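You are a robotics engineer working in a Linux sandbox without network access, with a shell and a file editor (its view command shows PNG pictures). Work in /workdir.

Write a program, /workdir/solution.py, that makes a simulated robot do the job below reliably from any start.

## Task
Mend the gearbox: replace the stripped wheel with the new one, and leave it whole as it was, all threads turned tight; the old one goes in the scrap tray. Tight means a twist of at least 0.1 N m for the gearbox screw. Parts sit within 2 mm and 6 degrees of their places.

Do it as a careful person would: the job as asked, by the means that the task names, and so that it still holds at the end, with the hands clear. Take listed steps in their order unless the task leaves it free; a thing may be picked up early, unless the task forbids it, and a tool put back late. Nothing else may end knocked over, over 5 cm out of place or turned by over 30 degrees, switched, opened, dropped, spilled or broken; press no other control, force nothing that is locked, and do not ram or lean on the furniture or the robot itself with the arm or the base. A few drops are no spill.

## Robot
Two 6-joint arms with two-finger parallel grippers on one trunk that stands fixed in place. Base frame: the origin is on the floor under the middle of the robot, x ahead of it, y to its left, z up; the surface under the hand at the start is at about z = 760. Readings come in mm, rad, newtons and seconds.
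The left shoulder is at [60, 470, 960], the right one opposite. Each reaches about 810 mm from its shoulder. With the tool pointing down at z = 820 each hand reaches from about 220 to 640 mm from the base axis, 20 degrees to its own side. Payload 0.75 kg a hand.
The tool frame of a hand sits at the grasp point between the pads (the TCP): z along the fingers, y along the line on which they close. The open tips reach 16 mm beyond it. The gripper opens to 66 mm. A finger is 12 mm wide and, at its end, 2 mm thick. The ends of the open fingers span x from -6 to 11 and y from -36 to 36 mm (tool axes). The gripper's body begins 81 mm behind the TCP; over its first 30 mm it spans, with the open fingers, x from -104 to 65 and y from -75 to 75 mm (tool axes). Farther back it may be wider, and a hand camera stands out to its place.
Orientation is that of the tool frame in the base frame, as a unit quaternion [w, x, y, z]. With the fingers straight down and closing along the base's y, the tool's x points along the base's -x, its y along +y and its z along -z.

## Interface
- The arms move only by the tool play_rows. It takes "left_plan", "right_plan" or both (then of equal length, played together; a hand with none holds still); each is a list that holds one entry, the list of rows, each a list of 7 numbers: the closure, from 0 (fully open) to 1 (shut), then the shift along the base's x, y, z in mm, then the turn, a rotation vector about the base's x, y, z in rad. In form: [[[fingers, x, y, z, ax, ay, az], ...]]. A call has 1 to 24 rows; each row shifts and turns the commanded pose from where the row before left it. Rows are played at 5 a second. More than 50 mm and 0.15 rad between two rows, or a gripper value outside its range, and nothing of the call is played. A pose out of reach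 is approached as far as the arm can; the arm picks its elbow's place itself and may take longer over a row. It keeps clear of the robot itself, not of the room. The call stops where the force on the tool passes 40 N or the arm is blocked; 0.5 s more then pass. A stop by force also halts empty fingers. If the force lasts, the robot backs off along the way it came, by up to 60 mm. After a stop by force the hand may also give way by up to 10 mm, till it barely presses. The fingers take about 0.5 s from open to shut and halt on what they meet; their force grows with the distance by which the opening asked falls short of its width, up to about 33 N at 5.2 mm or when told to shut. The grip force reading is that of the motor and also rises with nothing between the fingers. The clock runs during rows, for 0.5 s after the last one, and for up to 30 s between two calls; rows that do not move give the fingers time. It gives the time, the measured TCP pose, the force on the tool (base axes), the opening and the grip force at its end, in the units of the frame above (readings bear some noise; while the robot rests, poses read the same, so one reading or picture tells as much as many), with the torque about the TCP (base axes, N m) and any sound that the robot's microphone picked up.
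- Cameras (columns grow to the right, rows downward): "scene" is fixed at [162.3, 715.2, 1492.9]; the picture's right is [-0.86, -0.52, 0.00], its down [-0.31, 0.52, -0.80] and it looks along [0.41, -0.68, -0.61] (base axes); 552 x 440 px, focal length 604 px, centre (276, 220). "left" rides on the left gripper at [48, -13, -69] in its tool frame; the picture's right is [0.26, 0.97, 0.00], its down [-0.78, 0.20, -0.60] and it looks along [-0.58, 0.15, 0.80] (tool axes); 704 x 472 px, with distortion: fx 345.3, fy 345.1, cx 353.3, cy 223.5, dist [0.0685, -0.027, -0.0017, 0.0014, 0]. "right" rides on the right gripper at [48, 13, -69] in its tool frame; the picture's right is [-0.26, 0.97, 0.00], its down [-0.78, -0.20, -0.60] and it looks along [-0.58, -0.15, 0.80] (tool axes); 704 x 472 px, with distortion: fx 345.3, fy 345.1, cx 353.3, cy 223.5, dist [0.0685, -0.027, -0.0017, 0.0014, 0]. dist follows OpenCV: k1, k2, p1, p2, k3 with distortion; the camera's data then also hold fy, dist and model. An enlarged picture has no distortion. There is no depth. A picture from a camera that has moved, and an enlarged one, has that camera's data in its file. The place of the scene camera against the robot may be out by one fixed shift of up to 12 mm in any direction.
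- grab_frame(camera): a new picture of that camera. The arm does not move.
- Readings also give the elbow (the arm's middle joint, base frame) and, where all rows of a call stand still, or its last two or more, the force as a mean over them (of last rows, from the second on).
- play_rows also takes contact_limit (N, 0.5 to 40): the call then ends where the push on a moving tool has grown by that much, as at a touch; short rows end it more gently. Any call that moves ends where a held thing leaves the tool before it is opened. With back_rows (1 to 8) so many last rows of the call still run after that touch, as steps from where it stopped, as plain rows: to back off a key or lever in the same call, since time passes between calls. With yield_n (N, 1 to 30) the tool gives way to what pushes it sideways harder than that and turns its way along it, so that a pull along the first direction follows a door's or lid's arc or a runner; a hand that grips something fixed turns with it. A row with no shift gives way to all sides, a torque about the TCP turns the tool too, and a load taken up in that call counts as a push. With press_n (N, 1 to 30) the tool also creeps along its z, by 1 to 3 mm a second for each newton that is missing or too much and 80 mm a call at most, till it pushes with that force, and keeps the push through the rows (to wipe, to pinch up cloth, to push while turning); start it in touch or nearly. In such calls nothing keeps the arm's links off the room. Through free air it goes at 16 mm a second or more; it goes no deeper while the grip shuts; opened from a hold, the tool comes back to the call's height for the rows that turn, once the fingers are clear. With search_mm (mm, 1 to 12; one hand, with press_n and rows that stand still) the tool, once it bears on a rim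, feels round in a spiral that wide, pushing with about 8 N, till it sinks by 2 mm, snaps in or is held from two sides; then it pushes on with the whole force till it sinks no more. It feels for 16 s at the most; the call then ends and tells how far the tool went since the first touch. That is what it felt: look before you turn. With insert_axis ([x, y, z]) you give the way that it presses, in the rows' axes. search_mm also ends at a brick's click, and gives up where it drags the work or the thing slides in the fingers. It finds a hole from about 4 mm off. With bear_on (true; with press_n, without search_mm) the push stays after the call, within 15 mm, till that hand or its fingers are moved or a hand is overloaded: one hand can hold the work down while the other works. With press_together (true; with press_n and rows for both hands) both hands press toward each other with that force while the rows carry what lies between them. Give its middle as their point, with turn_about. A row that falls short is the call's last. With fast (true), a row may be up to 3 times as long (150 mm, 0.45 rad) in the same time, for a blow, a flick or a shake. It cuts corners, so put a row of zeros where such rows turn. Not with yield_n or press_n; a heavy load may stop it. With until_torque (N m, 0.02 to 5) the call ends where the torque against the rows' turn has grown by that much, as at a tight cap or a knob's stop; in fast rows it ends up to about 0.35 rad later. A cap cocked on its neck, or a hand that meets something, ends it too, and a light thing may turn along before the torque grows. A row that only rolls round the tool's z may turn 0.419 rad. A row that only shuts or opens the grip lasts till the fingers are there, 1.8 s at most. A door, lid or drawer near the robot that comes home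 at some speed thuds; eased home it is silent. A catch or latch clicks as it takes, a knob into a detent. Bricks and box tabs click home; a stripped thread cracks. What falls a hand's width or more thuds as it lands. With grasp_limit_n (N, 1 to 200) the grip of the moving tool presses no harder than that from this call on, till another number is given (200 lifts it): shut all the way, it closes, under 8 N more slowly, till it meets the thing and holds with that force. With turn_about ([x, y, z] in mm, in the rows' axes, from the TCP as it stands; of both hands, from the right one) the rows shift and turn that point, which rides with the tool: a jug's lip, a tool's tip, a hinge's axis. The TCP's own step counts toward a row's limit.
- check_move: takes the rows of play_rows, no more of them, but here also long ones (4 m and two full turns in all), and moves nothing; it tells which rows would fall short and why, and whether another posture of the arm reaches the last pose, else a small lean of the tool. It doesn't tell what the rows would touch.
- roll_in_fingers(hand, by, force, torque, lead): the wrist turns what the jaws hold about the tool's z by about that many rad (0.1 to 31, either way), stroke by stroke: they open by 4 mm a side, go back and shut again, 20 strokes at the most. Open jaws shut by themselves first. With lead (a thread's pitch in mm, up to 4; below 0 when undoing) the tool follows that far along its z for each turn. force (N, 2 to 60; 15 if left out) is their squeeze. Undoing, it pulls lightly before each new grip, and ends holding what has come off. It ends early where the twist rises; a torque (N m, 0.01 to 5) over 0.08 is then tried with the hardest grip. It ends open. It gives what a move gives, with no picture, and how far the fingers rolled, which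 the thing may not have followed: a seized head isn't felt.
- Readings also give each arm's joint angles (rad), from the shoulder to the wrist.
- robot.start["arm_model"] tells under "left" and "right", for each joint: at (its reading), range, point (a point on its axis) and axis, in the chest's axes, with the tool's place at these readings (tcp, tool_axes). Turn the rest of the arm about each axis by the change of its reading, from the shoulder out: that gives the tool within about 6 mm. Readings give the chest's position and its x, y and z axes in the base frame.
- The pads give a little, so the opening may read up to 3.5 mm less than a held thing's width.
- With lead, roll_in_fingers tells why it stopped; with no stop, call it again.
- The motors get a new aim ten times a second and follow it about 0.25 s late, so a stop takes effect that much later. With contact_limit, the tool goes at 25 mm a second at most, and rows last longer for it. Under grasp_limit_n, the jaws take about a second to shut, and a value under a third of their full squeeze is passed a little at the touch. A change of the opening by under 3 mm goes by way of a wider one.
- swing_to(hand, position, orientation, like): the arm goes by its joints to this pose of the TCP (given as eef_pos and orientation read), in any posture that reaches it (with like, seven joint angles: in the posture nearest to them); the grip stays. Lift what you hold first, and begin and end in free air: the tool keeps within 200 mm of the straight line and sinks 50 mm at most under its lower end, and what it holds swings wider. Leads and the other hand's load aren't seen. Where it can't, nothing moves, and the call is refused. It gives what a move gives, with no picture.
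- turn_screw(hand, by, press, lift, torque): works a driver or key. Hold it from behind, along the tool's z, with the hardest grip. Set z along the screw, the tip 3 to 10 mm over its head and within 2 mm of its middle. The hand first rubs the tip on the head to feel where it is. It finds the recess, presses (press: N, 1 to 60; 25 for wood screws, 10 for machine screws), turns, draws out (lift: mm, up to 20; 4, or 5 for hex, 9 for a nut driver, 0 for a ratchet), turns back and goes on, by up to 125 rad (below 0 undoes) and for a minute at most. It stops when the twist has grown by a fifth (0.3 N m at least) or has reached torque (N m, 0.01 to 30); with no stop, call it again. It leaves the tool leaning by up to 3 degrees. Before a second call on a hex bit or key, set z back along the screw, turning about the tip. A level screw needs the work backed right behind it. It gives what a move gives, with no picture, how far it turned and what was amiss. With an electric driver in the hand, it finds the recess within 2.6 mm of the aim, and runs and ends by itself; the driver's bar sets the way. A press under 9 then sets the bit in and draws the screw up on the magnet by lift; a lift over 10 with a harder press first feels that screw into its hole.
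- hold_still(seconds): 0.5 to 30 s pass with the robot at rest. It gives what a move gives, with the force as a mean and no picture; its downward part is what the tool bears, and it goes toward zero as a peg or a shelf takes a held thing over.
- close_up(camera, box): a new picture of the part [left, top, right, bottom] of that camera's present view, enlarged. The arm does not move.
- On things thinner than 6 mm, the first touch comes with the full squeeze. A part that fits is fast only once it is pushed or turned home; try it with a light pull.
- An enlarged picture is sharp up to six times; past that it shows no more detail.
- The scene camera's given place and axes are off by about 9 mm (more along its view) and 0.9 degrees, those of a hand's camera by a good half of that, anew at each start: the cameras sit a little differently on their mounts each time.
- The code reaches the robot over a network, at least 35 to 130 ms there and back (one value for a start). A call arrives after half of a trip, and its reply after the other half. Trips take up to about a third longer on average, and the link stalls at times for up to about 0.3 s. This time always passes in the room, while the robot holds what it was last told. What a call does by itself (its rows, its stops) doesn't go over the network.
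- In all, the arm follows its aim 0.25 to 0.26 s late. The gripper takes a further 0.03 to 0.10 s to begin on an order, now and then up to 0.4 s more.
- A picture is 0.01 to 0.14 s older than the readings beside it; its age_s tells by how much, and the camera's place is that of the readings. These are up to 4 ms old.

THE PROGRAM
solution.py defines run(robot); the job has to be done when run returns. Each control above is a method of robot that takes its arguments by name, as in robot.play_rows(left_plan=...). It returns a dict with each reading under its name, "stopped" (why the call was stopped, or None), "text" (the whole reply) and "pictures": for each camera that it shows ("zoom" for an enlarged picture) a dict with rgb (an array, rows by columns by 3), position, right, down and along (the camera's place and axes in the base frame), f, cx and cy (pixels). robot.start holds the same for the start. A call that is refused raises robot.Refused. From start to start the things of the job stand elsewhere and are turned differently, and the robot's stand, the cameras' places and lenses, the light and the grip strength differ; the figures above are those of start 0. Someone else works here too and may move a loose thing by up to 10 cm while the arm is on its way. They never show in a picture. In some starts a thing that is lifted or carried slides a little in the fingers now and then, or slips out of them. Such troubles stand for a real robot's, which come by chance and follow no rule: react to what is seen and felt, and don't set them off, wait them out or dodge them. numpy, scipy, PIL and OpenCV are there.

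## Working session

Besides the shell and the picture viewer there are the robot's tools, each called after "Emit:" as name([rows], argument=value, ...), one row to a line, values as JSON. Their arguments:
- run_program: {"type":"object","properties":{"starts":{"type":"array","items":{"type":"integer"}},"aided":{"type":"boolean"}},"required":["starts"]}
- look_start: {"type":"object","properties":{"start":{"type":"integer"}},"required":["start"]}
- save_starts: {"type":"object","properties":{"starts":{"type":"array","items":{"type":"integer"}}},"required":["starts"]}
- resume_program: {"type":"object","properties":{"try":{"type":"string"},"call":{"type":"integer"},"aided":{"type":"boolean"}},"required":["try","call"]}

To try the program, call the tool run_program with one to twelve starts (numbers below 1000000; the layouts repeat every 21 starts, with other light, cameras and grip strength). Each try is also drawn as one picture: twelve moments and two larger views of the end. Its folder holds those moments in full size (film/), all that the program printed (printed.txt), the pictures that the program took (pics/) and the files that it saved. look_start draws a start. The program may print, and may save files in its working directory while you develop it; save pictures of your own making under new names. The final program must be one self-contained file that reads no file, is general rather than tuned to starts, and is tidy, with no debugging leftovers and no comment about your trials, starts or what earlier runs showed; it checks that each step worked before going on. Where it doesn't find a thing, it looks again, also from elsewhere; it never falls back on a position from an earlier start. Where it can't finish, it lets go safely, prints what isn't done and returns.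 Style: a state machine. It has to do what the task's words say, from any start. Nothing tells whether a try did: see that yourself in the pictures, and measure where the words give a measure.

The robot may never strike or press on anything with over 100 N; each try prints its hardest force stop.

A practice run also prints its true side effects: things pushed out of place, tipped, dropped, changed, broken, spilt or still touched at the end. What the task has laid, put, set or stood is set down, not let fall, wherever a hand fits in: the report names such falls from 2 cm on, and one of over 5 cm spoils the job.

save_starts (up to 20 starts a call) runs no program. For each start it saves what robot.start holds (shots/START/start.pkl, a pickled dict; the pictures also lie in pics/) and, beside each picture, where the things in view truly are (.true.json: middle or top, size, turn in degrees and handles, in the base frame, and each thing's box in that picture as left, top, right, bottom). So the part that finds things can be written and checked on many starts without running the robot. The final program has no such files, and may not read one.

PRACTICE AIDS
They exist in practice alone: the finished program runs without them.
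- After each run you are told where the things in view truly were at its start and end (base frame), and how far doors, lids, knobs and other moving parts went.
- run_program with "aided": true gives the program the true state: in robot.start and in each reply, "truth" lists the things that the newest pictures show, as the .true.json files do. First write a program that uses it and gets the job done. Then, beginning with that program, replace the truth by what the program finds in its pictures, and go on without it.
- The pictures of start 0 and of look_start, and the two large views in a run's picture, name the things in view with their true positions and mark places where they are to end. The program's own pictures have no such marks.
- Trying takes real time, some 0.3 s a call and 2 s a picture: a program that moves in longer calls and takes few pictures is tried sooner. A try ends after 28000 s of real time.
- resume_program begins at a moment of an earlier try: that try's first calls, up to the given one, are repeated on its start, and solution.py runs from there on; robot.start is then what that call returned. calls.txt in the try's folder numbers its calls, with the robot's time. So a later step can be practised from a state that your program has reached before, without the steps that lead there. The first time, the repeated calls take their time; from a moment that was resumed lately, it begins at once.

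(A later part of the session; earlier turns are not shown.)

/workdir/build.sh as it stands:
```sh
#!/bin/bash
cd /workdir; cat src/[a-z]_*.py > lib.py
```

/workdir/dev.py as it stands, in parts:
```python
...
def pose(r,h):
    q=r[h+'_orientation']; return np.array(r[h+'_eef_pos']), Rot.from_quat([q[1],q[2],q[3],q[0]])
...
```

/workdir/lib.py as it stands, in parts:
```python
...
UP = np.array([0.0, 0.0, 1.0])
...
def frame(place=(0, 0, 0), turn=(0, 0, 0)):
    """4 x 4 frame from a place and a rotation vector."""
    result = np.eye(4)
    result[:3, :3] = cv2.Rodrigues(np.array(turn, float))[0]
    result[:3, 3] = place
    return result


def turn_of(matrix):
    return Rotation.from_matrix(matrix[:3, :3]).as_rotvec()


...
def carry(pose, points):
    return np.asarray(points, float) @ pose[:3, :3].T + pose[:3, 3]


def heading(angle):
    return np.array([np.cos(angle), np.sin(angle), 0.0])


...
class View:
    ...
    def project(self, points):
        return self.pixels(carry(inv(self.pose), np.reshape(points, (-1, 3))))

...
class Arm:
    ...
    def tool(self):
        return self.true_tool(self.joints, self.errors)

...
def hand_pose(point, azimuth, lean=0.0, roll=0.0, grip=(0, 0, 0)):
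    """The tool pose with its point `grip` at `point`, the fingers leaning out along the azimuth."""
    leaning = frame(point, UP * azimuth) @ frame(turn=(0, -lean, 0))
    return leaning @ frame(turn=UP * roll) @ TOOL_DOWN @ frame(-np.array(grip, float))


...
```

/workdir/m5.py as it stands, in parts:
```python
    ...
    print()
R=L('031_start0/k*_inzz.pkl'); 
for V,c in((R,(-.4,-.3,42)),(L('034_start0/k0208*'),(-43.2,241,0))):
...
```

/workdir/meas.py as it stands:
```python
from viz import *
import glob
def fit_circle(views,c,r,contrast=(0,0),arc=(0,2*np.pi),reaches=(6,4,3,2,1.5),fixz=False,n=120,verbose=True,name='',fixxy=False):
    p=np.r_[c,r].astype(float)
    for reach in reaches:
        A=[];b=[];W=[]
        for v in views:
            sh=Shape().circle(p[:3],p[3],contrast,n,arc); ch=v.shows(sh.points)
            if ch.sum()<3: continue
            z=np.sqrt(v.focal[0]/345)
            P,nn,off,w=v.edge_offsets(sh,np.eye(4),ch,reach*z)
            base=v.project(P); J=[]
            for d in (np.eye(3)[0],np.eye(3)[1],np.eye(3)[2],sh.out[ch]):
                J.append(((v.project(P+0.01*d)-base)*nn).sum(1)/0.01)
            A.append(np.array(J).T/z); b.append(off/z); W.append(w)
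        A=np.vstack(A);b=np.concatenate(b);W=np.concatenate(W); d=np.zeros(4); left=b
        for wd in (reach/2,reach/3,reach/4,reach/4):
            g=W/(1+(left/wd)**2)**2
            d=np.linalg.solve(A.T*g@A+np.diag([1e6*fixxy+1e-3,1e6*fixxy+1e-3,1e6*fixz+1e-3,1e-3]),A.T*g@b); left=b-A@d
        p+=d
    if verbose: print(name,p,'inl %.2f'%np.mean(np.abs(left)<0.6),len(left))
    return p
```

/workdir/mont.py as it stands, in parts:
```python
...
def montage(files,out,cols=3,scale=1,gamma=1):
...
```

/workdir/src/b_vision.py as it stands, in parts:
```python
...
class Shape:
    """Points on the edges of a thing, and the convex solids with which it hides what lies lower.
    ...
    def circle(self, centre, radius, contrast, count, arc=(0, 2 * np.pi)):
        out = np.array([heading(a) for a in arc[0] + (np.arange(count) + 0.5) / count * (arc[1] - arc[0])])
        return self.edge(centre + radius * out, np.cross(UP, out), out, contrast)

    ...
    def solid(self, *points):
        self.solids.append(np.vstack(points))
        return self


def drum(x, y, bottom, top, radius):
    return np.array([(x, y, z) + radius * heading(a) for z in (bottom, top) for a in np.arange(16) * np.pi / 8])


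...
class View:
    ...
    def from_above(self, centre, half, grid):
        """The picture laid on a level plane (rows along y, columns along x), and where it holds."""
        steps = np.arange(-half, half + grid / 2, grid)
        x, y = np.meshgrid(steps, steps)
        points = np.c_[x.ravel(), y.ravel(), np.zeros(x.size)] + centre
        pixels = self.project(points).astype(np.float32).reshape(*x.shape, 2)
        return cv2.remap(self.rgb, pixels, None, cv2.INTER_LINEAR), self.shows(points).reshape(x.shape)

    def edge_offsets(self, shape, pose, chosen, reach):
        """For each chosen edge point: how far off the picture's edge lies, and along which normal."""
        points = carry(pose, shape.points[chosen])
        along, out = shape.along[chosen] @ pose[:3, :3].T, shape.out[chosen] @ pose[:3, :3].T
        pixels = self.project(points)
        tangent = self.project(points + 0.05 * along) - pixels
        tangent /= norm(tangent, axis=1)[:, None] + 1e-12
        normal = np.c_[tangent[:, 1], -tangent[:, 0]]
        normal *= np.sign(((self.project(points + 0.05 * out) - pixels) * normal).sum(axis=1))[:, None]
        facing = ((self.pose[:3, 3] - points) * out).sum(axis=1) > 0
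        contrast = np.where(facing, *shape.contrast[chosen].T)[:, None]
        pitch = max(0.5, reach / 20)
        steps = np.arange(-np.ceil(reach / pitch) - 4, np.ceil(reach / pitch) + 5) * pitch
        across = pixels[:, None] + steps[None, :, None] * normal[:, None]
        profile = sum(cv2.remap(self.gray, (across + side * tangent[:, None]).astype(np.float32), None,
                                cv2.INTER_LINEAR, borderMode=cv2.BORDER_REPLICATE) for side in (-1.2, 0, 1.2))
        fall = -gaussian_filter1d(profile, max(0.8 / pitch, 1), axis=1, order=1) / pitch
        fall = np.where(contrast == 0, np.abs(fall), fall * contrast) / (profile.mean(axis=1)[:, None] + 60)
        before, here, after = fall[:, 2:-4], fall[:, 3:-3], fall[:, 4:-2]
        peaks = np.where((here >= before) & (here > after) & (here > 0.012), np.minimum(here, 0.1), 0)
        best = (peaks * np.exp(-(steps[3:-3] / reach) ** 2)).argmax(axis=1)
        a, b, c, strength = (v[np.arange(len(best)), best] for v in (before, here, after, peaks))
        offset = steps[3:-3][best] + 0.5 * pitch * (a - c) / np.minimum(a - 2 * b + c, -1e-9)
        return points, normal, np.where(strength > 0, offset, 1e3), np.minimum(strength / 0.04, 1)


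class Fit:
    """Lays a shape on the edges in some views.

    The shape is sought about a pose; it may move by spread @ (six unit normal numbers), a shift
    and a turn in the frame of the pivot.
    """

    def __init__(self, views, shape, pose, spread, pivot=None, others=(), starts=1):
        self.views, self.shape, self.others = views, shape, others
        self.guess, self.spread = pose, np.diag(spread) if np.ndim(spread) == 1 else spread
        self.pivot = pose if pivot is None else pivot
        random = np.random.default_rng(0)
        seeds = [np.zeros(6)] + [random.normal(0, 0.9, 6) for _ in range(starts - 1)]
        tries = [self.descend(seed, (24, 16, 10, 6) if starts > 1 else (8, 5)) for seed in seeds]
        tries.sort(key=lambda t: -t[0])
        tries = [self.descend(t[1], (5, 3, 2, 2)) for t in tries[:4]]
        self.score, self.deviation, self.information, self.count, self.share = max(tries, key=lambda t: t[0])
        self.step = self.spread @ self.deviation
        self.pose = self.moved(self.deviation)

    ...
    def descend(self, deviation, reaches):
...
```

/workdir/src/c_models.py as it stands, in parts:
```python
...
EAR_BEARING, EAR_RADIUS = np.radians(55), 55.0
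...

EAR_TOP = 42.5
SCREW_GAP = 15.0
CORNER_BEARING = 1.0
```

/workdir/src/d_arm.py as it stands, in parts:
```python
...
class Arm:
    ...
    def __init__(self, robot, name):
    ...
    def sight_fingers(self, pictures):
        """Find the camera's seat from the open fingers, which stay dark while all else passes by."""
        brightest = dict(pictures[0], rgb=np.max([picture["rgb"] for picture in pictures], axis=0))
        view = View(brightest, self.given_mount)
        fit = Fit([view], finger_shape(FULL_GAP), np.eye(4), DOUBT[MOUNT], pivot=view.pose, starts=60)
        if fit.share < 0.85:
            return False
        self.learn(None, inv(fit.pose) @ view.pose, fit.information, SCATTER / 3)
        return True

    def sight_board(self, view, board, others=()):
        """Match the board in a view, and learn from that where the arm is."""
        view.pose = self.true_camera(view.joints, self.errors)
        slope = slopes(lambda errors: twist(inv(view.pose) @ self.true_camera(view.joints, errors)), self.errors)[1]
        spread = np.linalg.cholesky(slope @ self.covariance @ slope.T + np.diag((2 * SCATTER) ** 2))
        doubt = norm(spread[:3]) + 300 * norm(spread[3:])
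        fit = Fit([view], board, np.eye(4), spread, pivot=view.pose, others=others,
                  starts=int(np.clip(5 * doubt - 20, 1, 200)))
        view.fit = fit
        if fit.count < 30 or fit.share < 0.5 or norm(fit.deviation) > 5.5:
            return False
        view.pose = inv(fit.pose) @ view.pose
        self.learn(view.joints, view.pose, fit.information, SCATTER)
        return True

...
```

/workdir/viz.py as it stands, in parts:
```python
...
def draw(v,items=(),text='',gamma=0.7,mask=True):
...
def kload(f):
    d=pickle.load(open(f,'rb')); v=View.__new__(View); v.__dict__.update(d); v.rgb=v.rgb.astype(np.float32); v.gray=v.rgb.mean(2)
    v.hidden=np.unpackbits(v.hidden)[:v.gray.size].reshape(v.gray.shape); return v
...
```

```bash
cd /workdir; python3 - <<'E'
s=open('src/b_vision.py').read()
s=s.replace('''    def edge_offsets(self, shape''','''    def votes(self, shape, pose, half, grid):
        """How well the edges agree with the shape at each level shift of its pose (rows along y)."""
        points, out = carry(pose, shape.points) - pose[:3, 3], shape.out @ pose[:3, :3].T
        steps, rim = int(half / grid), int(np.abs(points[:, :2]).max() / grid) + 2
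        levels = np.round(points[:, 2] / grid)
        total = np.zeros((2 * steps + 1,) * 2, np.float32)
        for level in np.unique(levels):
            image, valid = self.from_above(pose[:3, 3] + UP * level * grid, (steps + rim) * grid, grid)
            image = cv2.GaussianBlur(image, None, 1.0)
            gx, gy = (cv2.Sobel(image, -1, k, 1 - k, scale=1 / 8) / (image + 20) for k in (1, 0))
            power = (gx * gx + gy * gy).mean(axis=2) + 0.015 ** 2
            cosine, sine = valid * (gx * gx - gy * gy).mean(axis=2) / power, valid * (2 * gx * gy).mean(axis=2) / power
            for point, (x, y, _) in zip(points[levels == level], out[levels == level]):
                column, row = np.round(point[:2] / grid).astype(int) + rim
                window = np.s_[row:row + len(total), column:column + len(total)]
                total += (x * x - y * y) * cosine[window] + 2 * x * y * sine[window]
        return total / len(points)

    def likely_places(self, shape, pose, half, grid, count):
        """The best few poses for a shape within a level square, each with its share of the votes."""
        votes, places = self.votes(shape, pose, half, grid), []
        for _ in range(count):
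            _, peak, _, spot = cv2.minMaxLoc(votes)
            places.append((peak, frame(np.r_[(np.array(spot) - len(votes) // 2) * grid, 0]) @ pose))
            cv2.circle(votes, spot, 12, -1, -1)
        return places

    def edge_offsets(self, shape''')
s=s.replace("def __init__(self, views, shape, pose, spread, pivot=None, others=(), starts=1):","def __init__(self, views, shape, pose, spread, pivot=None, others=(), starts=1, reaches=(8, 5)):")
s=s.replace("tries = [self.descend(seed, (24, 16, 10, 6) if starts > 1 else (8, 5)) for seed in seeds]","tries = [self.descend(seed, reaches) for seed in seeds]")
s=s.replace("self.descend(t[1], (5, 3, 2, 2))","self.descend(t[1], (min(reaches[-1], 5), 3, 2, 2))")
s=s.replace("class Fit:",'''WIDE_SEARCH = (24, 16, 10, 6)


class Fit:''')
open('src/b_vision.py','w').write(s)
s=open('src/d_arm.py').read()
s=s.replace("pivot=view.pose, starts=60)","pivot=view.pose, starts=60,\n                  reaches=WIDE_SEARCH)")
s=s.replace('''        fit = Fit([view], board, np.eye(4), spread, pivot=view.pose, others=others,
                  starts=int(np.clip(5 * doubt - 20, 1, 200)))''','''        starts = int(np.clip(5 * doubt - 20, 1, 200))
        fit = Fit([view], board, np.eye(4), spread, pivot=view.pose, others=others, starts=starts,
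                  reaches=WIDE_SEARCH if starts > 1 else (8, 5))''')
open('src/d_arm.py','w').write(s)
s=open('src/c_models.py').read()
s=s[:s.index('\n\nEAR_TOP = 42.5')]+'''

def housing_shape():
    """The open gearbox, in a frame under its shaft whose x axis points at a screw."""
    shape = Shape().circle(40 * UP, 45.75, (0, 0), 64).circle(40 * UP, 41.8, (0, 0), 48)
    shape.circle(52.2 * UP, 3.4, (0, 0), 12).circle(50 * UP, 5.05, (0, 0), 16)
    for side in (-1, 1):
        boss = (side * EAR_RADIUS, 0, 39.6)
        shape.circle(boss, 8.8, (0, 0), 12, arc=np.array([-1.2, 1.2]) + (side < 0) * np.pi)
        shape.circle(boss, 2.95, (-1, -1), 12)
    return shape


def cover_shape():
    shape = Shape().circle(18.2 * UP, 39.8, (0, 0), 64).circle(35.3 * UP, 12.3, (0, 0), 24)
    for side in (-1, 1):
        shape.circle(9 * UP, 45.7, (0, 0), 32, arc=np.array([0.2, np.pi - 0.2]) + (side < 0) * np.pi)
        shape.circle((side * EAR_RADIUS, 0, 8.8), 8.8, (0, 0), 20, arc=np.array([-1.9, 1.9]) + (side < 0) * np.pi)
    return shape.solid(drum(0, 0, 9, 18.2, 39.8)).solid(drum(0, 0, 18, 35.3, 14))


def wheel_shape():
    shape = Shape().circle(13.9 * UP, 30.25, (-1, -1), 72).circle(27.5 * UP, 5.3, (-1, -1), 20)
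    return shape.circle(27.5 * UP, 11.95, (0, 0), 28).solid(drum(0, 0, 14, 27.5, 12))


def ring_shape():
    shape = Shape().circle(4.8 * UP, 14.7, (0, 0), 48).circle(4.8 * UP, 5.9, (0, 0), 20)
    return shape.circle(0.3 * UP, 14.7, (0, 0), 32).solid(drum(0, 0, 0, 4.8, 13.5))


def head_shape():
    """A screw's head, in a frame on its top."""
    return Shape().circle(0 * UP, 4.5, (0, 0), 40).circle(-UP, 5.5, (0, 0), 32).circle(0 * UP, 3.25, (0, 0), 20)
'''
open('src/c_models.py','w').write(s)
E
echo -e "\n\nEAR_TOP = 42.5\nSCREW_GAP = 15.0\nCORNER_BEARING = 1.0" >> src/c_models.py; ./build.sh
cat > m6.py <<'E'
from meas import *
import time
L=lambda *p:[(f[5:],kload(f)) for q in p for f in sorted(glob.glob('runs/'+q))]
def test(V,shape,z,spread,centre=(40,130),half=220,yaws=(0,)):
    ims=[]
    for n,v in V:
        t=time.time(); P=sorted([p for y in yaws for p in v.likely_places(shape,frame((*centre,z),UP*y),half,1,3)],key=lambda p:-p[0])[:3]; t=time.time()-t
        f=Fit([v],shape,P[0][1],spread,reaches=(5,3))
        print(n,' '.join('%.2f(%d,%d)'%(s,*p[:2,3]) for s,p in P),'fit',f.pose[:3,3],np.degrees(turn_of(f.pose)),'n %d share %.2f'%(f.count,f.share),'%.1fs'%t)
        ims.append(draw(v,[(shape,f.pose)],n))
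    return ims
S=[2,2,1,.03,.03,.05]
ims=test(L('034_start0/k0207*','034_start0/k0214_old*','034_start0/k0246_new*','034_start0/k0252_new*','031_start0/k0169*'),wheel_shape(),0,S)[1:4]
ims+=test(L('034_start0/k0235*'),wheel_shape(),4,S,(95,-270),80)
ims+=test(L('034_start0/k0278*','034_start0/k0214_old*','034_start0/k0239_e*'),wheel_shape(),14,S,(0,0),80)[:1]
ims+=test(L('034_start0/k0207*','034_start0/k0246_new*','034_start0/k0208*'),ring_shape(),0,S)[:2]
ims+=test(L('034_start0/k0195*','031_start0/k01??_in.pkl','034_start0/k0239_e*','034_start0/k0278*'),ring_shape(),42,S,(0,0),60)[:1]
ims+=test(L('031_start0/k0169*','034_start0/k0252_new*'),cover_shape(),0,S,yaws=(1.1,))[:1]
ims+=test(L('031_start0/k0155*','030_start0/k01??_in.pkl','034_start0/k0278*'),cover_shape(),34,S,(0,0),60,yaws=(EAR_BEARING,))[:1]
ims+=test(L('031_start0/k01??_in.pkl','034_start0/k0195*','034_start0/k0239_e*','034_start0/k0278*','031_start0/k0155*'),housing_shape(),0,[1,1,.2,.003,.003,.02],(0,0),10,yaws=(EAR_BEARING,))[4:6]
montage(ims,'v/m.png',3,0.7)
E
python3 m6.py
```

```text
034_start0/k0207_ring.pkl 0.59(75,188) 0.36(-55,246) 0.36(50,199) fit [ 74.2  188.34   0.15] [-0.04  0.06 -0.  ] n 84 share 0.78 0.5s
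034_start0/k0214_old.pkl 0.57(74,189) 0.50(3,3) 0.39(20,16) fit [ 74.36 188.87   0.36] [ 0.12 -0.16  0.04] n 71 share 0.65 0.4s
034_start0/k0246_new.pkl 0.77(74,188) 0.33(-26,224) 0.29(63,193) fit [ 73.79 188.4    0.15] [ 0.03 -0.09 -0.07] n 116 share 0.97 0.4s
034_start0/k0252_new.pkl 0.72(74,189) 0.41(-22,240) 0.34(-2,147) fit [ 73.84 188.36  -0.12] [-0.13  0.02 -0.29] n 113 share 0.94 0.4s
031_start0/k0169_k.pkl 0.40(74,188) 0.38(-6,137) 0.36(56,187) fit [ 74.26 187.77   0.07] [-0.21  0.08  0.02] n 59 share 0.89 0.3s
034_start0/k0235_tray.pkl 0.64(95,-270) 0.35(111,-260) 0.32(100,-254) fit [  95.14 -270.      3.52] [ 0.08 -0.21  0.27] n 108 share 0.90 0.1s
034_start0/k0278_newin.pkl 0.48(-2,2) 0.40(13,-5) 0.36(9,8) fit [-0.54 -0.38 14.02] [-0.22  0.   -0.07] n 89 share 0.79 0.1s
034_start0/k0214_old.pkl 0.50(-4,1) 0.40(-1,17) 0.38(12,12) fit [-3.9   0.85 13.93] [ 0.21 -0.09  0.  ] n 16 share 0.13 0.1s
034_start0/k0239_empty.pkl 0.44(-6,-5) 0.41(2,4) 0.40(7,-15) fit [-6.01 -5.13 13.79] [-0.24  0.16 -0.01] n 16 share 0.14 0.1s
034_start0/k0207_ring.pkl 0.90(-43,240) 0.63(120,169) 0.46(91,181) fit [-44.27 240.91   0.91] [-0.25 -0.48  0.02] n 67 share 0.78 0.3s
034_start0/k0246_new.pkl 0.69(-43,241) 0.69(76,198) 0.39(3,189) fit [-43.61 240.16   0.77] [0.54 0.65 0.09] n 54 share 0.89 0.3s
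034_start0/k0208_ringz.pkl 0.90(-44,241) 0.22(-31,211) 0.21(-54,213) fit [-44.39 241.     0.61] [-1.22 -0.08  0.01] n 62 share 0.71 0.3s
034_start0/k0195_ring.pkl 0.85(0,-1) 0.34(24,45) 0.28(-32,-40) fit [-1.08  0.31 43.34] [-0.45 -0.51  0.  ] n 71 share 0.84 0.0s
031_start0/k0172_in.pkl 0.77(-1,0) 0.31(42,-20) 0.31(23,47) fit [-1.13  0.39 43.05] [-0.8  -0.59 -0.02] n 70 share 0.82 0.0s
031_start0/k0177_in.pkl 0.92(0,1) 0.30(-28,3) 0.28(-60,11) fit [-0.69 -0.33 42.71] [ 0.54 -0.52 -0.  ] n 70 share 0.81 0.0s
031_start0/k0183_in.pkl 0.90(-2,-1) 0.38(-13,26) 0.37(7,7) fit [-0.53  0.24 42.68] [-0.55  0.9  -0.02] n 59 share 0.78 0.0s
031_start0/k0189_in.pkl 0.93(-1,0) 0.30(-29,-44) 0.26(13,-29) fit [-0.53 -0.74 42.74] [0.33 0.63 0.01] n 73 share 0.85 0.0s
034_start0/k0239_empty.pkl 0.34(-4,9) 0.34(6,-18) 0.30(-23,7) fit [-3.48  9.34 42.29] [ 0.6  -0.1   0.03] n 27 share 0.32 0.0s
034_start0/k0278_newin.pkl 0.58(-5,2) 0.34(7,1) 0.32(24,46) fit [-5.45  1.08 41.78] [-0.02  0.23 -0.01] n 22 share 0.26 0.0s
031_start0/k0169_k.pkl 0.59(-20,138) 0.24(72,183) 0.21(60,185) fit [-19.59 138.19  -0.11] [ 0.02  0.5  62.69] n 99 share 0.85 0.7s
034_start0/k0252_new.pkl 0.47(-19,140) 0.39(80,186) 0.36(67,189) fit [-18.96 140.01   0.63] [-0.32 -0.16 63.05] n 85 share 0.79 0.6s
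031_start0/k0155_k.pkl 0.42(-1,0) 0.19(2,-12) 0.19(13,3) fit [-0.49 -0.3  34.38] [ 0.6   0.8  54.94] n 79 share 0.71 0.1s
030_start0/k0172_in.pkl 0.54(-1,0) 0.27(0,12) 0.23(13,13) fit [-1.89 -0.56 34.36] [ 0.01  0.62 54.81] n 93 share 0.74 0.1s
030_start0/k0176_in.pkl 0.67(-3,0) 0.25(3,11) 0.24(-11,-12) fit [-1.81 -1.22 34.43] [-0.35  0.24 55.44] n 122 share 0.78 0.1s
030_start0/k0181_in.pkl 0.65(-1,-2) 0.27(15,-15) 0.22(-11,-26) fit [-1.37 -1.21 34.14] [ 0.27  0.34 55.51] n 123 share 0.79 0.1s
030_start0/k0186_in.pkl 0.63(-2,-2) 0.27(3,-13) 0.25(9,5) fit [-1.75 -1.74 34.37] [-0.55  0.48 55.7 ] n 87 share 0.74 0.1s
034_start0/k0278_newin.pkl 0.40(-3,3) 0.33(-11,14) 0.26(-18,3) fit [-2.69  3.33 33.48] [ 0.11  0.29 55.01] n 43 share 0.35 0.1s
031_start0/k0172_in.pkl 0.63(-1,0) 0.33(-10,8) 0.27(7,9) fit [-0.44 -0.06  0.1 ] [-0.02  0.05 55.26] n 113 share 0.71 0.0s
031_start0/k0177_in.pkl 0.65(0,0) 0.33(-8,-10) 0.26(10,-7) fit [-0.5  -0.09  0.11] [ 0.02 -0.04 55.13] n 121 share 0.81 0.0s
031_start0/k0183_in.pkl 0.67(-1,0) 0.28(8,8) 0.27(-9,10) fit [-0.62  0.09  0.19] [-0.04  0.06 55.  ] n 122 share 0.88 0.0s
031_start0/k0189_in.pkl 0.85(-1,-1) 0.37(7,-10) 0.35(10,4) fit [-0.74 -0.67  0.21] [-0.    0.04 55.14] n 141 share 0.82 0.0s
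034_start0/k0195_ring.pkl 0.52(-1,0) 0.26(-8,10) 0.24(10,-5) fit [-0.59 -0.29  0.08] [-0.05  0.03 55.37] n 107 share 0.73 0.0s
034_start0/k0239_empty.pkl 0.60(-1,0) 0.27(10,-5) 0.23(-9,-9) fit [-0.53 -0.45  0.06] [ 0.01  0.02 55.25] n 125 share 0.87 0.0s
034_start0/k0278_newin.pkl 0.53(-1,-1) 0.29(-6,10) 0.28(10,-8) fit [-0.66 -0.15  0.  ] [-0.    0.   55.33] n 112 share 0.75 0.0s
031_start0/k0155_k.pkl 0.26(4,-6) 0.16(-5,2) 0.16(7,6) fit [ 3.9  -6.2   0.05] [-0.01  0.01 55.29] n 47 share 0.31 0.0s
```

View /workdir/v/m.png

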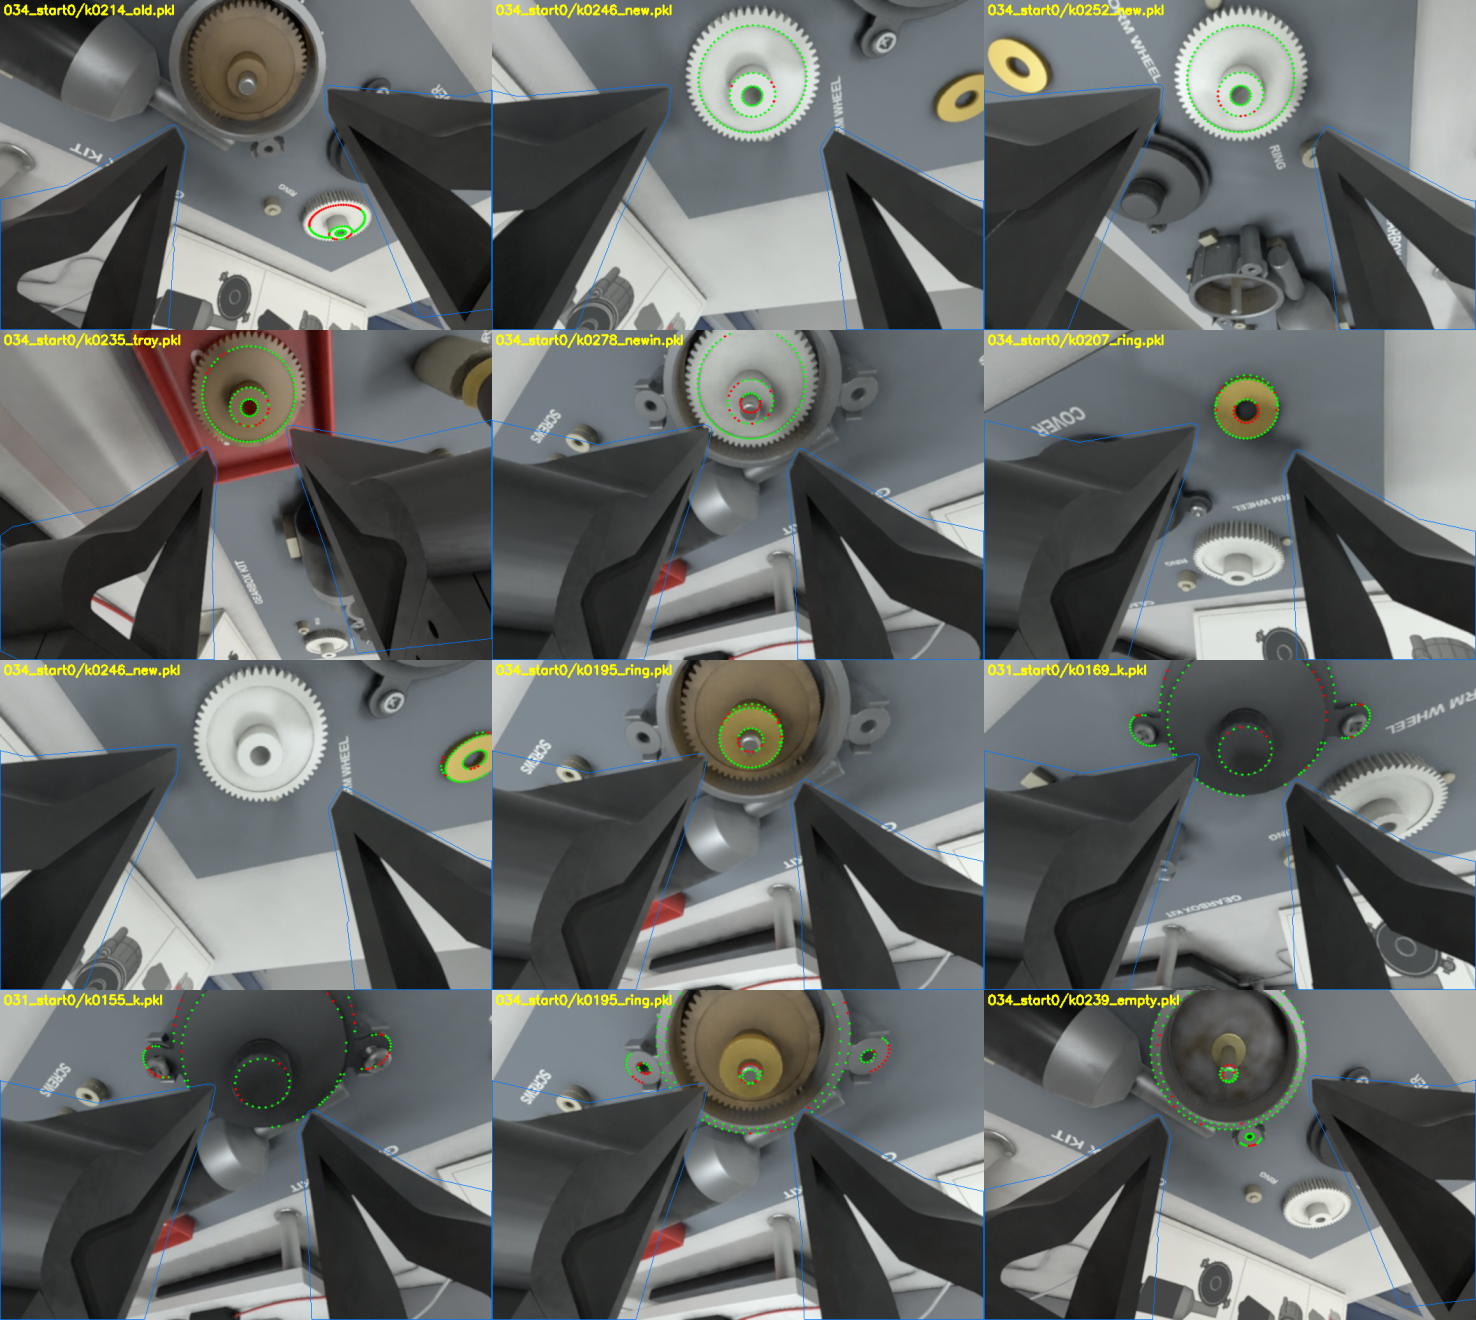

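```bash
cd /workdir; cat > m7.py <<'E'
from meas import *
import time
L=lambda *p:[(f[5:],kload(f)) for q in p for f in sorted(glob.glob('runs/'+q))]
HEAD=head_shape()
def recess(v,c,radii):
    a=np.arange(96)*np.pi/48; P=np.array([c+r*heading(x) for r in radii for x in a])
    g=cv2.remap(v.gray,v.project(P).astype(np.float32)[None],None,cv2.INTER_LINEAR)[0].reshape(len(radii),-1).mean(0)
    h=(g*np.exp(4j*a)).mean(); return np.degrees(np.angle(-h))/4%90, abs(h)/g.std()*2**.5, abs(h)/g.mean()
for n,v in L('013_start0/k*','024_start0/k*','030_start0/k0152*','030_start0/k0173*'):
    side=1 if n.startswith('030') else -1
    c=np.array((-.8,-.5,0))+side*55*heading(np.radians(55.3))+UP*50
    t=time.time(); P=v.likely_places(HEAD,frame(c),7,0.15,2); t=time.time()-t
    p=P[0][1][:3,3]; d=p-v.pose[:3,3]; d/=norm(d); s=np.linalg.lstsq(d[:2,None],(c-p)[:2],rcond=None)[0][0]; q=p+s*d
    print(n,'%.2f %.2f'%(P[0][0],P[1][0]),'z',q-c*[1,1,0],'%.2fs'%t,np.array(recess(v,p,(3.3,3.5,3.7))),np.array(recess(v,p,(2.4,2.7,3.0))))
print()
ims=[]
for pat,shape,gh,lean,yaw in(('031_start0/k016[024]_k*',cover_shape(),21,7.5,1),('034_start0/k020[014]_ringh*',ring_shape(),-4,7.5,0),('034_start0/k022[579]_oldh*',wheel_shape(),15,2.5,0),('034_start0/k026[357]_newh*',wheel_shape(),15,7.5,0)):
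    for n,v in L(pat):
        lean_=np.radians(lean); held=inv(hand_pose(UP*gh,0,lean_,grip=(3+6*lean_,0,16)))
        if yaw: held=held@frame(turn=UP*np.radians(55+53.7))
        t=time.time(); f=Fit([v],shape,v.tool@held,[3,.7,3,.02,.1,.03],pivot=v.tool@frame((3,0,10)),starts=12,reaches=(16,10,6))
        print(n,f.step*[1,1,1,57,57,57],f.count,'%.2f'%f.share,f.pose[:3,3]+[405,-10,772],np.degrees(f.pose[:2,2]),'%.2fs'%(time.time()-t)); ims.append(draw(v,[(shape,f.pose)],n))
montage(ims,'v/m.png',3,0.7)
E
python3 m7.py
```

```text
013_start0/k0032_s0.pkl 0.54 0.38 z [ 0.23 -0.47 47.55] 0.04s [29.82  0.04  0.01] [65.39  0.5   0.15]
013_start0/k0038_s1.pkl 0.61 0.40 z [-0.06  0.13 47.64] 0.04s [13.5   0.19  0.02] [20.14  0.06  0.02]
013_start0/k0044_s2.pkl 0.57 0.31 z [-0.39  0.78 48.43] 0.03s [6.59 0.33 0.04] [83.16  0.42  0.11]
013_start0/k0050_s3.pkl 0.61 0.33 z [-0.27  0.54 49.78] 0.03s [52.65  0.12  0.02] [65.57  0.57  0.16]
013_start0/k0057_s4.pkl 0.64 0.35 z [-0.31  0.66 50.82] 0.03s [23.52  0.25  0.03] [80.07  0.04  0.01]
013_start0/k0064_s5.pkl 0.65 0.34 z [-0.01  0.03 53.01] 0.03s [68.74  0.31  0.05] [69.13  0.49  0.15]
013_start0/k0071_s6.pkl 0.65 0.45 z [-0.26  0.53 52.03] 0.03s [37.04  0.34  0.05] [66.23  0.2   0.07]
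013_start0/k0078_s7.pkl 0.60 0.30 z [-0.15  0.32 52.54] 0.03s [15.86  0.27  0.05] [81.19  0.23  0.1 ]
013_start0/k0085_s8.pkl 0.67 0.33 z [-0.34  0.71 52.17] 0.04s [65.66  0.34  0.06] [66.94  0.48  0.15]
013_start0/k0092_s9.pkl 0.64 0.34 z [-0.25  0.52 52.06] 0.03s [54.15  0.33  0.06] [68.11  0.35  0.11]
013_start0/k0099_s10.pkl 0.62 0.33 z [-0.26  0.53 52.59] 0.03s [8.12 0.29 0.05] [75.96  0.33  0.13]
024_start0/k0154_a.pkl 0.50 0.28 z [ 0.09  0.46 48.83] 0.03s [85.18  0.1   0.01] [5.75 0.6  0.12]
024_start0/k0161_a.pkl 0.42 0.27 z [ 0.04 -0.02 47.08] 0.03s [13.69  0.02  0.  ] [64.9   0.53  0.18]
024_start0/k0167_a.pkl 0.40 0.27 z [ 0.11 -0.09 47.13] 0.03s [6.4  0.07 0.01] [31.81  0.45  0.11]
024_start0/k0173_a.pkl 0.39 0.31 z [-0.23  0.14 47.26] 0.03s [77.21  0.13  0.02] [16.72  0.72  0.15]
024_start0/k0181_a.pkl 0.41 0.28 z [ 0.87 -0.66 46.2 ] 0.03s [89.63  0.25  0.04] [15.2   0.3   0.07]
024_start0/k0187_a.pkl 0.39 0.27 z [ 0.95 -0.73 44.59] 0.03s [2.26 0.27 0.04] [15.46  0.36  0.08]
024_start0/k0193_a.pkl 0.39 0.27 z [ 0.06 -0.04 45.81] 0.03s [85.21  0.14  0.02] [5.78 0.63 0.12]
024_start0/k0199_a.pkl 0.41 0.25 z [ 0.1  -0.07 46.59] 0.04s [83.53  0.16  0.02] [5.5  0.68 0.14]
030_start0/k0152_s.pkl 0.66 0.36 z [-0.7  -0.28 51.72] 0.04s [75.34  0.45  0.04] [74.51  0.65  0.16]
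030_start0/k0173_inz.pkl 0.59 0.38 z [-0.02 -0.25 53.02] 0.03s [73.42  0.61  0.04] [64.13  0.44  0.13]

031_start0/k0160_k.pkl [-0.55  0.09  0.65  0.24  1.14  0.49] 78 0.80 [406.97 -12.11 821.85] [ 0.89 -0.94] 0.14s
031_start0/k0162_k.pkl [-0.52  0.14  0.58  0.23  0.91  0.59] 79 0.83 [405.4  -10.3  845.79] [ 1.29 -1.48] 0.14s
031_start0/k0164_k.pkl [-0.52  0.21  0.8   0.45  1.42  0.57] 80 0.79 [384.24 129.12 789.49] [ 1.07 -0.53] 0.15s
034_start0/k0200_ringheld.pkl [-0.2  -0.07 -1.18  0.03 -1.41 -0.  ] 41 0.66 [403.65  -9.18 835.51] [-0.32  0.73] 0.11s
034_start0/k0201_ringheldz.pkl [ 0.08 -0.29 -1.62  0.02 -0.37 -0.01] 51 0.77 [403.25  -9.01 835.91] [ 0.29 -0.12] 0.11s
034_start0/k0204_ringheld.pkl [ 0.31 -0.2  -1.97 -0.13  0.03  0.02] 37 0.69 [360.22 231.03 779.92] [-0.31  0.02] 0.11s
034_start0/k0225_oldheld.pkl [-1.72 -0.1   0.15 -0.15 -0.37  0.08] 64 0.75 [404.54 -10.2  815.  ] [0.51 0.14] 0.12s
034_start0/k0227_oldheld.pkl [-1.72 -0.05  0.04  0.   -0.2   0.01] 69 0.81 [404.25 -10.49 837.93] [0.49 0.38] 0.12s
034_start0/k0229_oldheld.pkl [-1.63 -0.08 -0.01 -0.15 -0.08  0.03] 77 0.92 [ 500.63 -282.63  846.43] [ 0.37 -0.  ] 0.12s
034_start0/k0263_newheld.pkl [-1.47  0.08  0.52  0.18 -0.   -0.12] 68 0.81 [478.36 177.22 836.74] [ 0.34 -0.08] 0.12s
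034_start0/k0265_newheld.pkl [-1.5   0.08  0.58  0.06 -0.04 -0.1 ] 77 0.92 [403.23 -13.01 834.25] [ 0.33 -0.19] 0.12s
034_start0/k0267_newheld.pkl [-1.47  0.08  0.66 -0.1   1.06  0.03] 64 0.84 [404.93 -10.45 814.37] [ 0.77 -1.23] 0.11s
```

View /workdir/v/m.png

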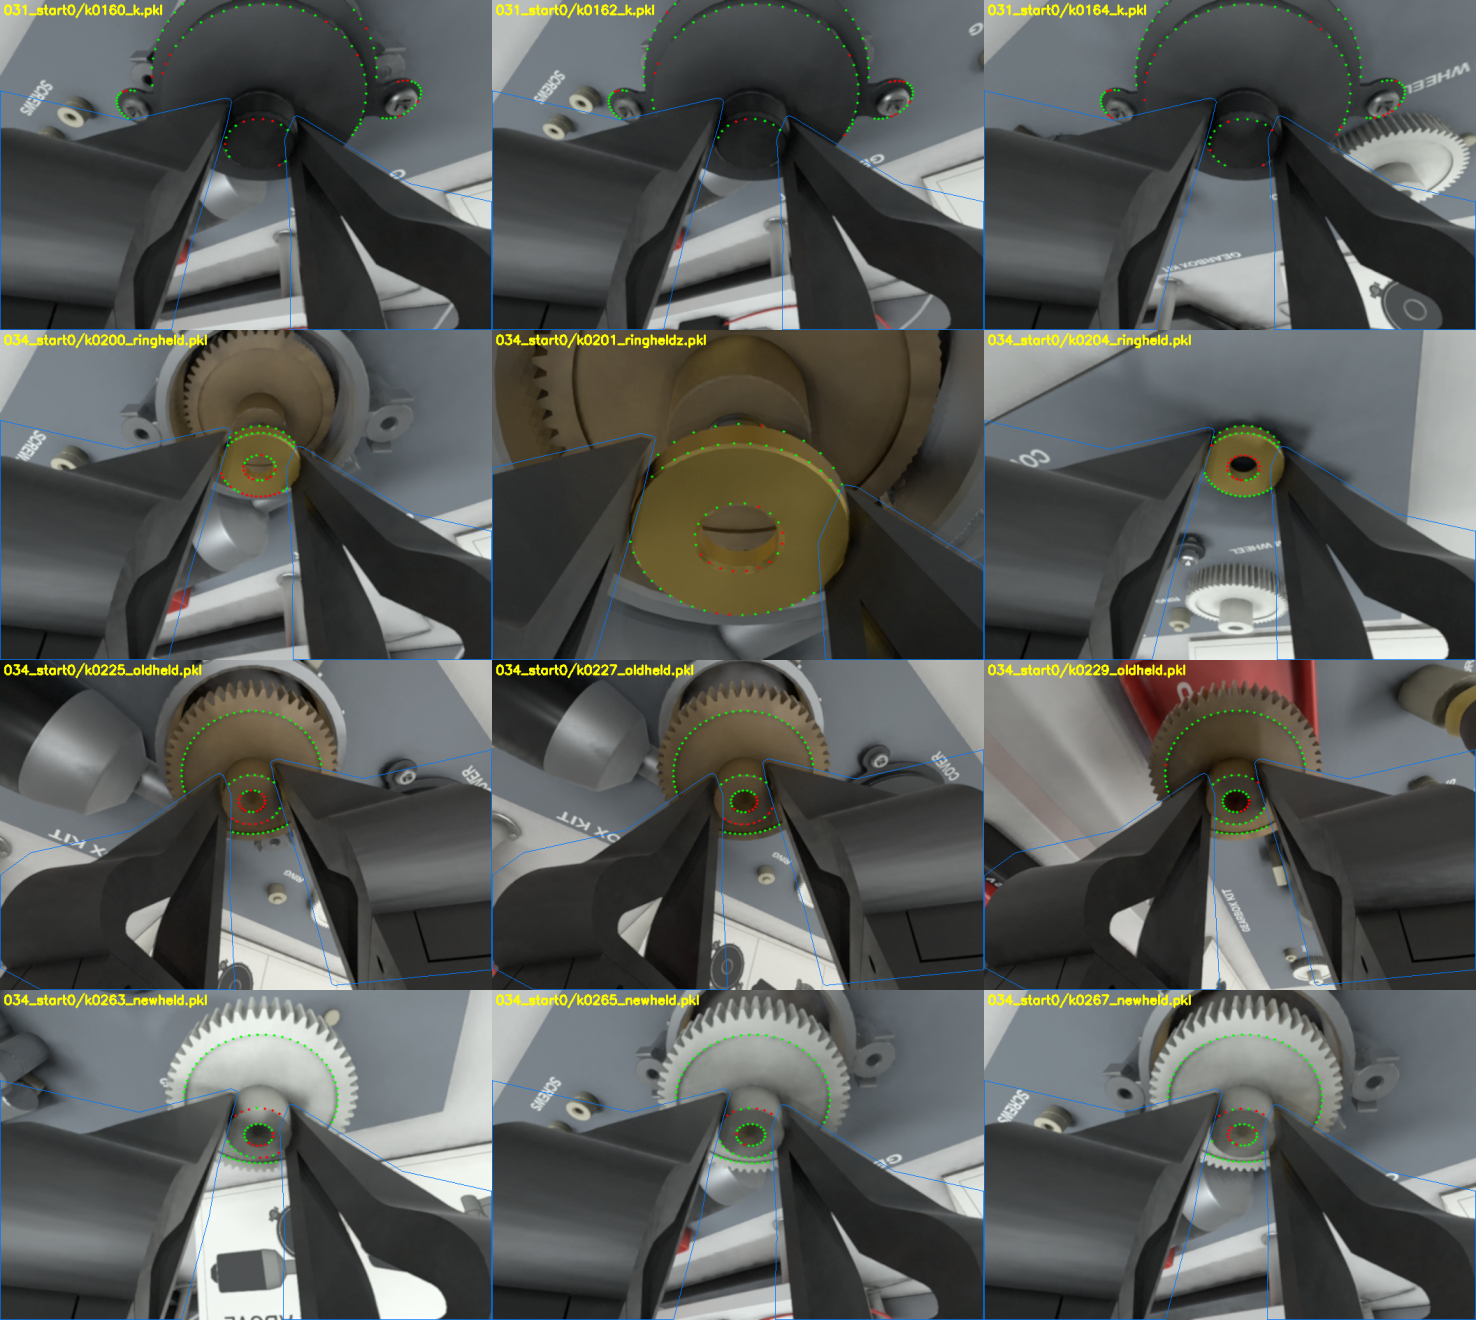

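```bash
cd /workdir; cat > m8.py <<'E'
from meas import *
L=lambda *p:[(f[5:],kload(f)) for q in p for f in sorted(glob.glob('runs/'+q))]
HEAD=head_shape()
def patch(v):
    c=np.array((-.8,-.5,0))-55*heading(np.radians(55.3))+UP*49
    p=v.likely_places(HEAD,frame(c),7,0.15,1)[0][1][:3,3]
    g=v.from_above(p,2.9,0.1)[0].mean(2); return cv2.GaussianBlur(g,None,1)-cv2.GaussianBlur(g,None,6)
rows=[]
for pat in('013_start0/k*','024_start0/k*'):
    P=[patch(v) for n,v in L(pat)]
    print(np.array([[cv2.matchTemplate(a,b[4:-4,4:-4],cv2.TM_CCOEFF_NORMED).max() for a in P] for b in P]))
    rows.append(np.hstack([cv2.resize(np.clip(128+p/p.std()*45,0,255).astype(np.uint8),(120,120)) for p in (P+[P[0]*-1]*3)[:11]]))
cv2.imwrite('v/m.png',np.vstack(rows))
R=[v for n,v in L('031_start0/k*_inzz.pkl')]
for V,c in((R,(-.4,-.3,42)),([v for n,v in L('034_start0/k0208*')],(-44.3,241,0))):
  for z,r in((4.5,14.9),(5,14.3),(5,6.1),(4.5,5.5)): fit_circle(V,np.array(c)+UP*z,r,reaches=(1,.8,.8),fixz=True)
E
python3 m8.py; grep -a "T gearbox screw" runs/024_start0/printed.txt | grep -a "\[37" | head -12
```

```text
[[1.   0.26 0.36 0.96 0.22 0.84 0.27 0.25 0.82 0.83 0.33]
 [0.3  1.   0.44 0.31 0.86 0.33 0.85 0.68 0.34 0.34 0.45]
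 [0.38 0.45 1.   0.38 0.57 0.48 0.29 0.69 0.48 0.29 0.89]
 [0.96 0.28 0.33 1.   0.26 0.84 0.33 0.27 0.83 0.89 0.34]
 [0.28 0.85 0.56 0.3  1.   0.28 0.71 0.86 0.3  0.27 0.6 ]
 [0.84 0.28 0.46 0.84 0.25 1.   0.26 0.29 0.98 0.71 0.44]
 [0.32 0.85 0.28 0.33 0.71 0.27 1.   0.57 0.28 0.42 0.35]
 [0.26 0.68 0.69 0.29 0.85 0.31 0.58 1.   0.32 0.23 0.78]
 [0.83 0.29 0.47 0.84 0.27 0.98 0.27 0.31 1.   0.71 0.47]
 [0.83 0.23 0.23 0.87 0.16 0.71 0.36 0.18 0.71 1.   0.25]
 [0.34 0.43 0.9  0.35 0.6  0.46 0.33 0.78 0.48 0.28 1.  ]]
[[ 1.    0.38  0.23  0.2   0.26  0.35  0.36  0.11]
 [ 0.38  1.    0.34 -0.09  0.06  0.21  0.23  0.12]
 [ 0.24  0.31  1.    0.21  0.22  0.41  0.37 -0.1 ]
 [ 0.24 -0.07  0.17  1.    0.87  0.8   0.77  0.76]
 [ 0.26  0.06  0.22  0.87  1.    0.97  0.95  0.89]
 [ 0.34  0.18  0.39  0.78  0.97  1.    0.98  0.72]
 [ 0.35  0.19  0.37  0.76  0.95  0.98  1.    0.7 ]
 [ 0.21  0.09 -0.08  0.76  0.87  0.7   0.7   1.  ]]
 [-0.43 -0.27 46.5  14.85] inl 0.48 409
 [-0.39 -0.4  47.   14.35] inl 0.10 414
 [-0.33 -0.39 47.    6.12] inl 0.50 480
 [-0.41 -0.32 46.5   5.51] inl 0.41 480
 [-44.13 240.77   4.5   14.98] inl 0.87 120
 [-44.12 240.76   5.    14.61] inl 0.85 120
 [-44.15 240.74   5.     6.17] inl 0.92 120
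 [-44.29 240.82   4.5    5.32] inl 1.00 120
```

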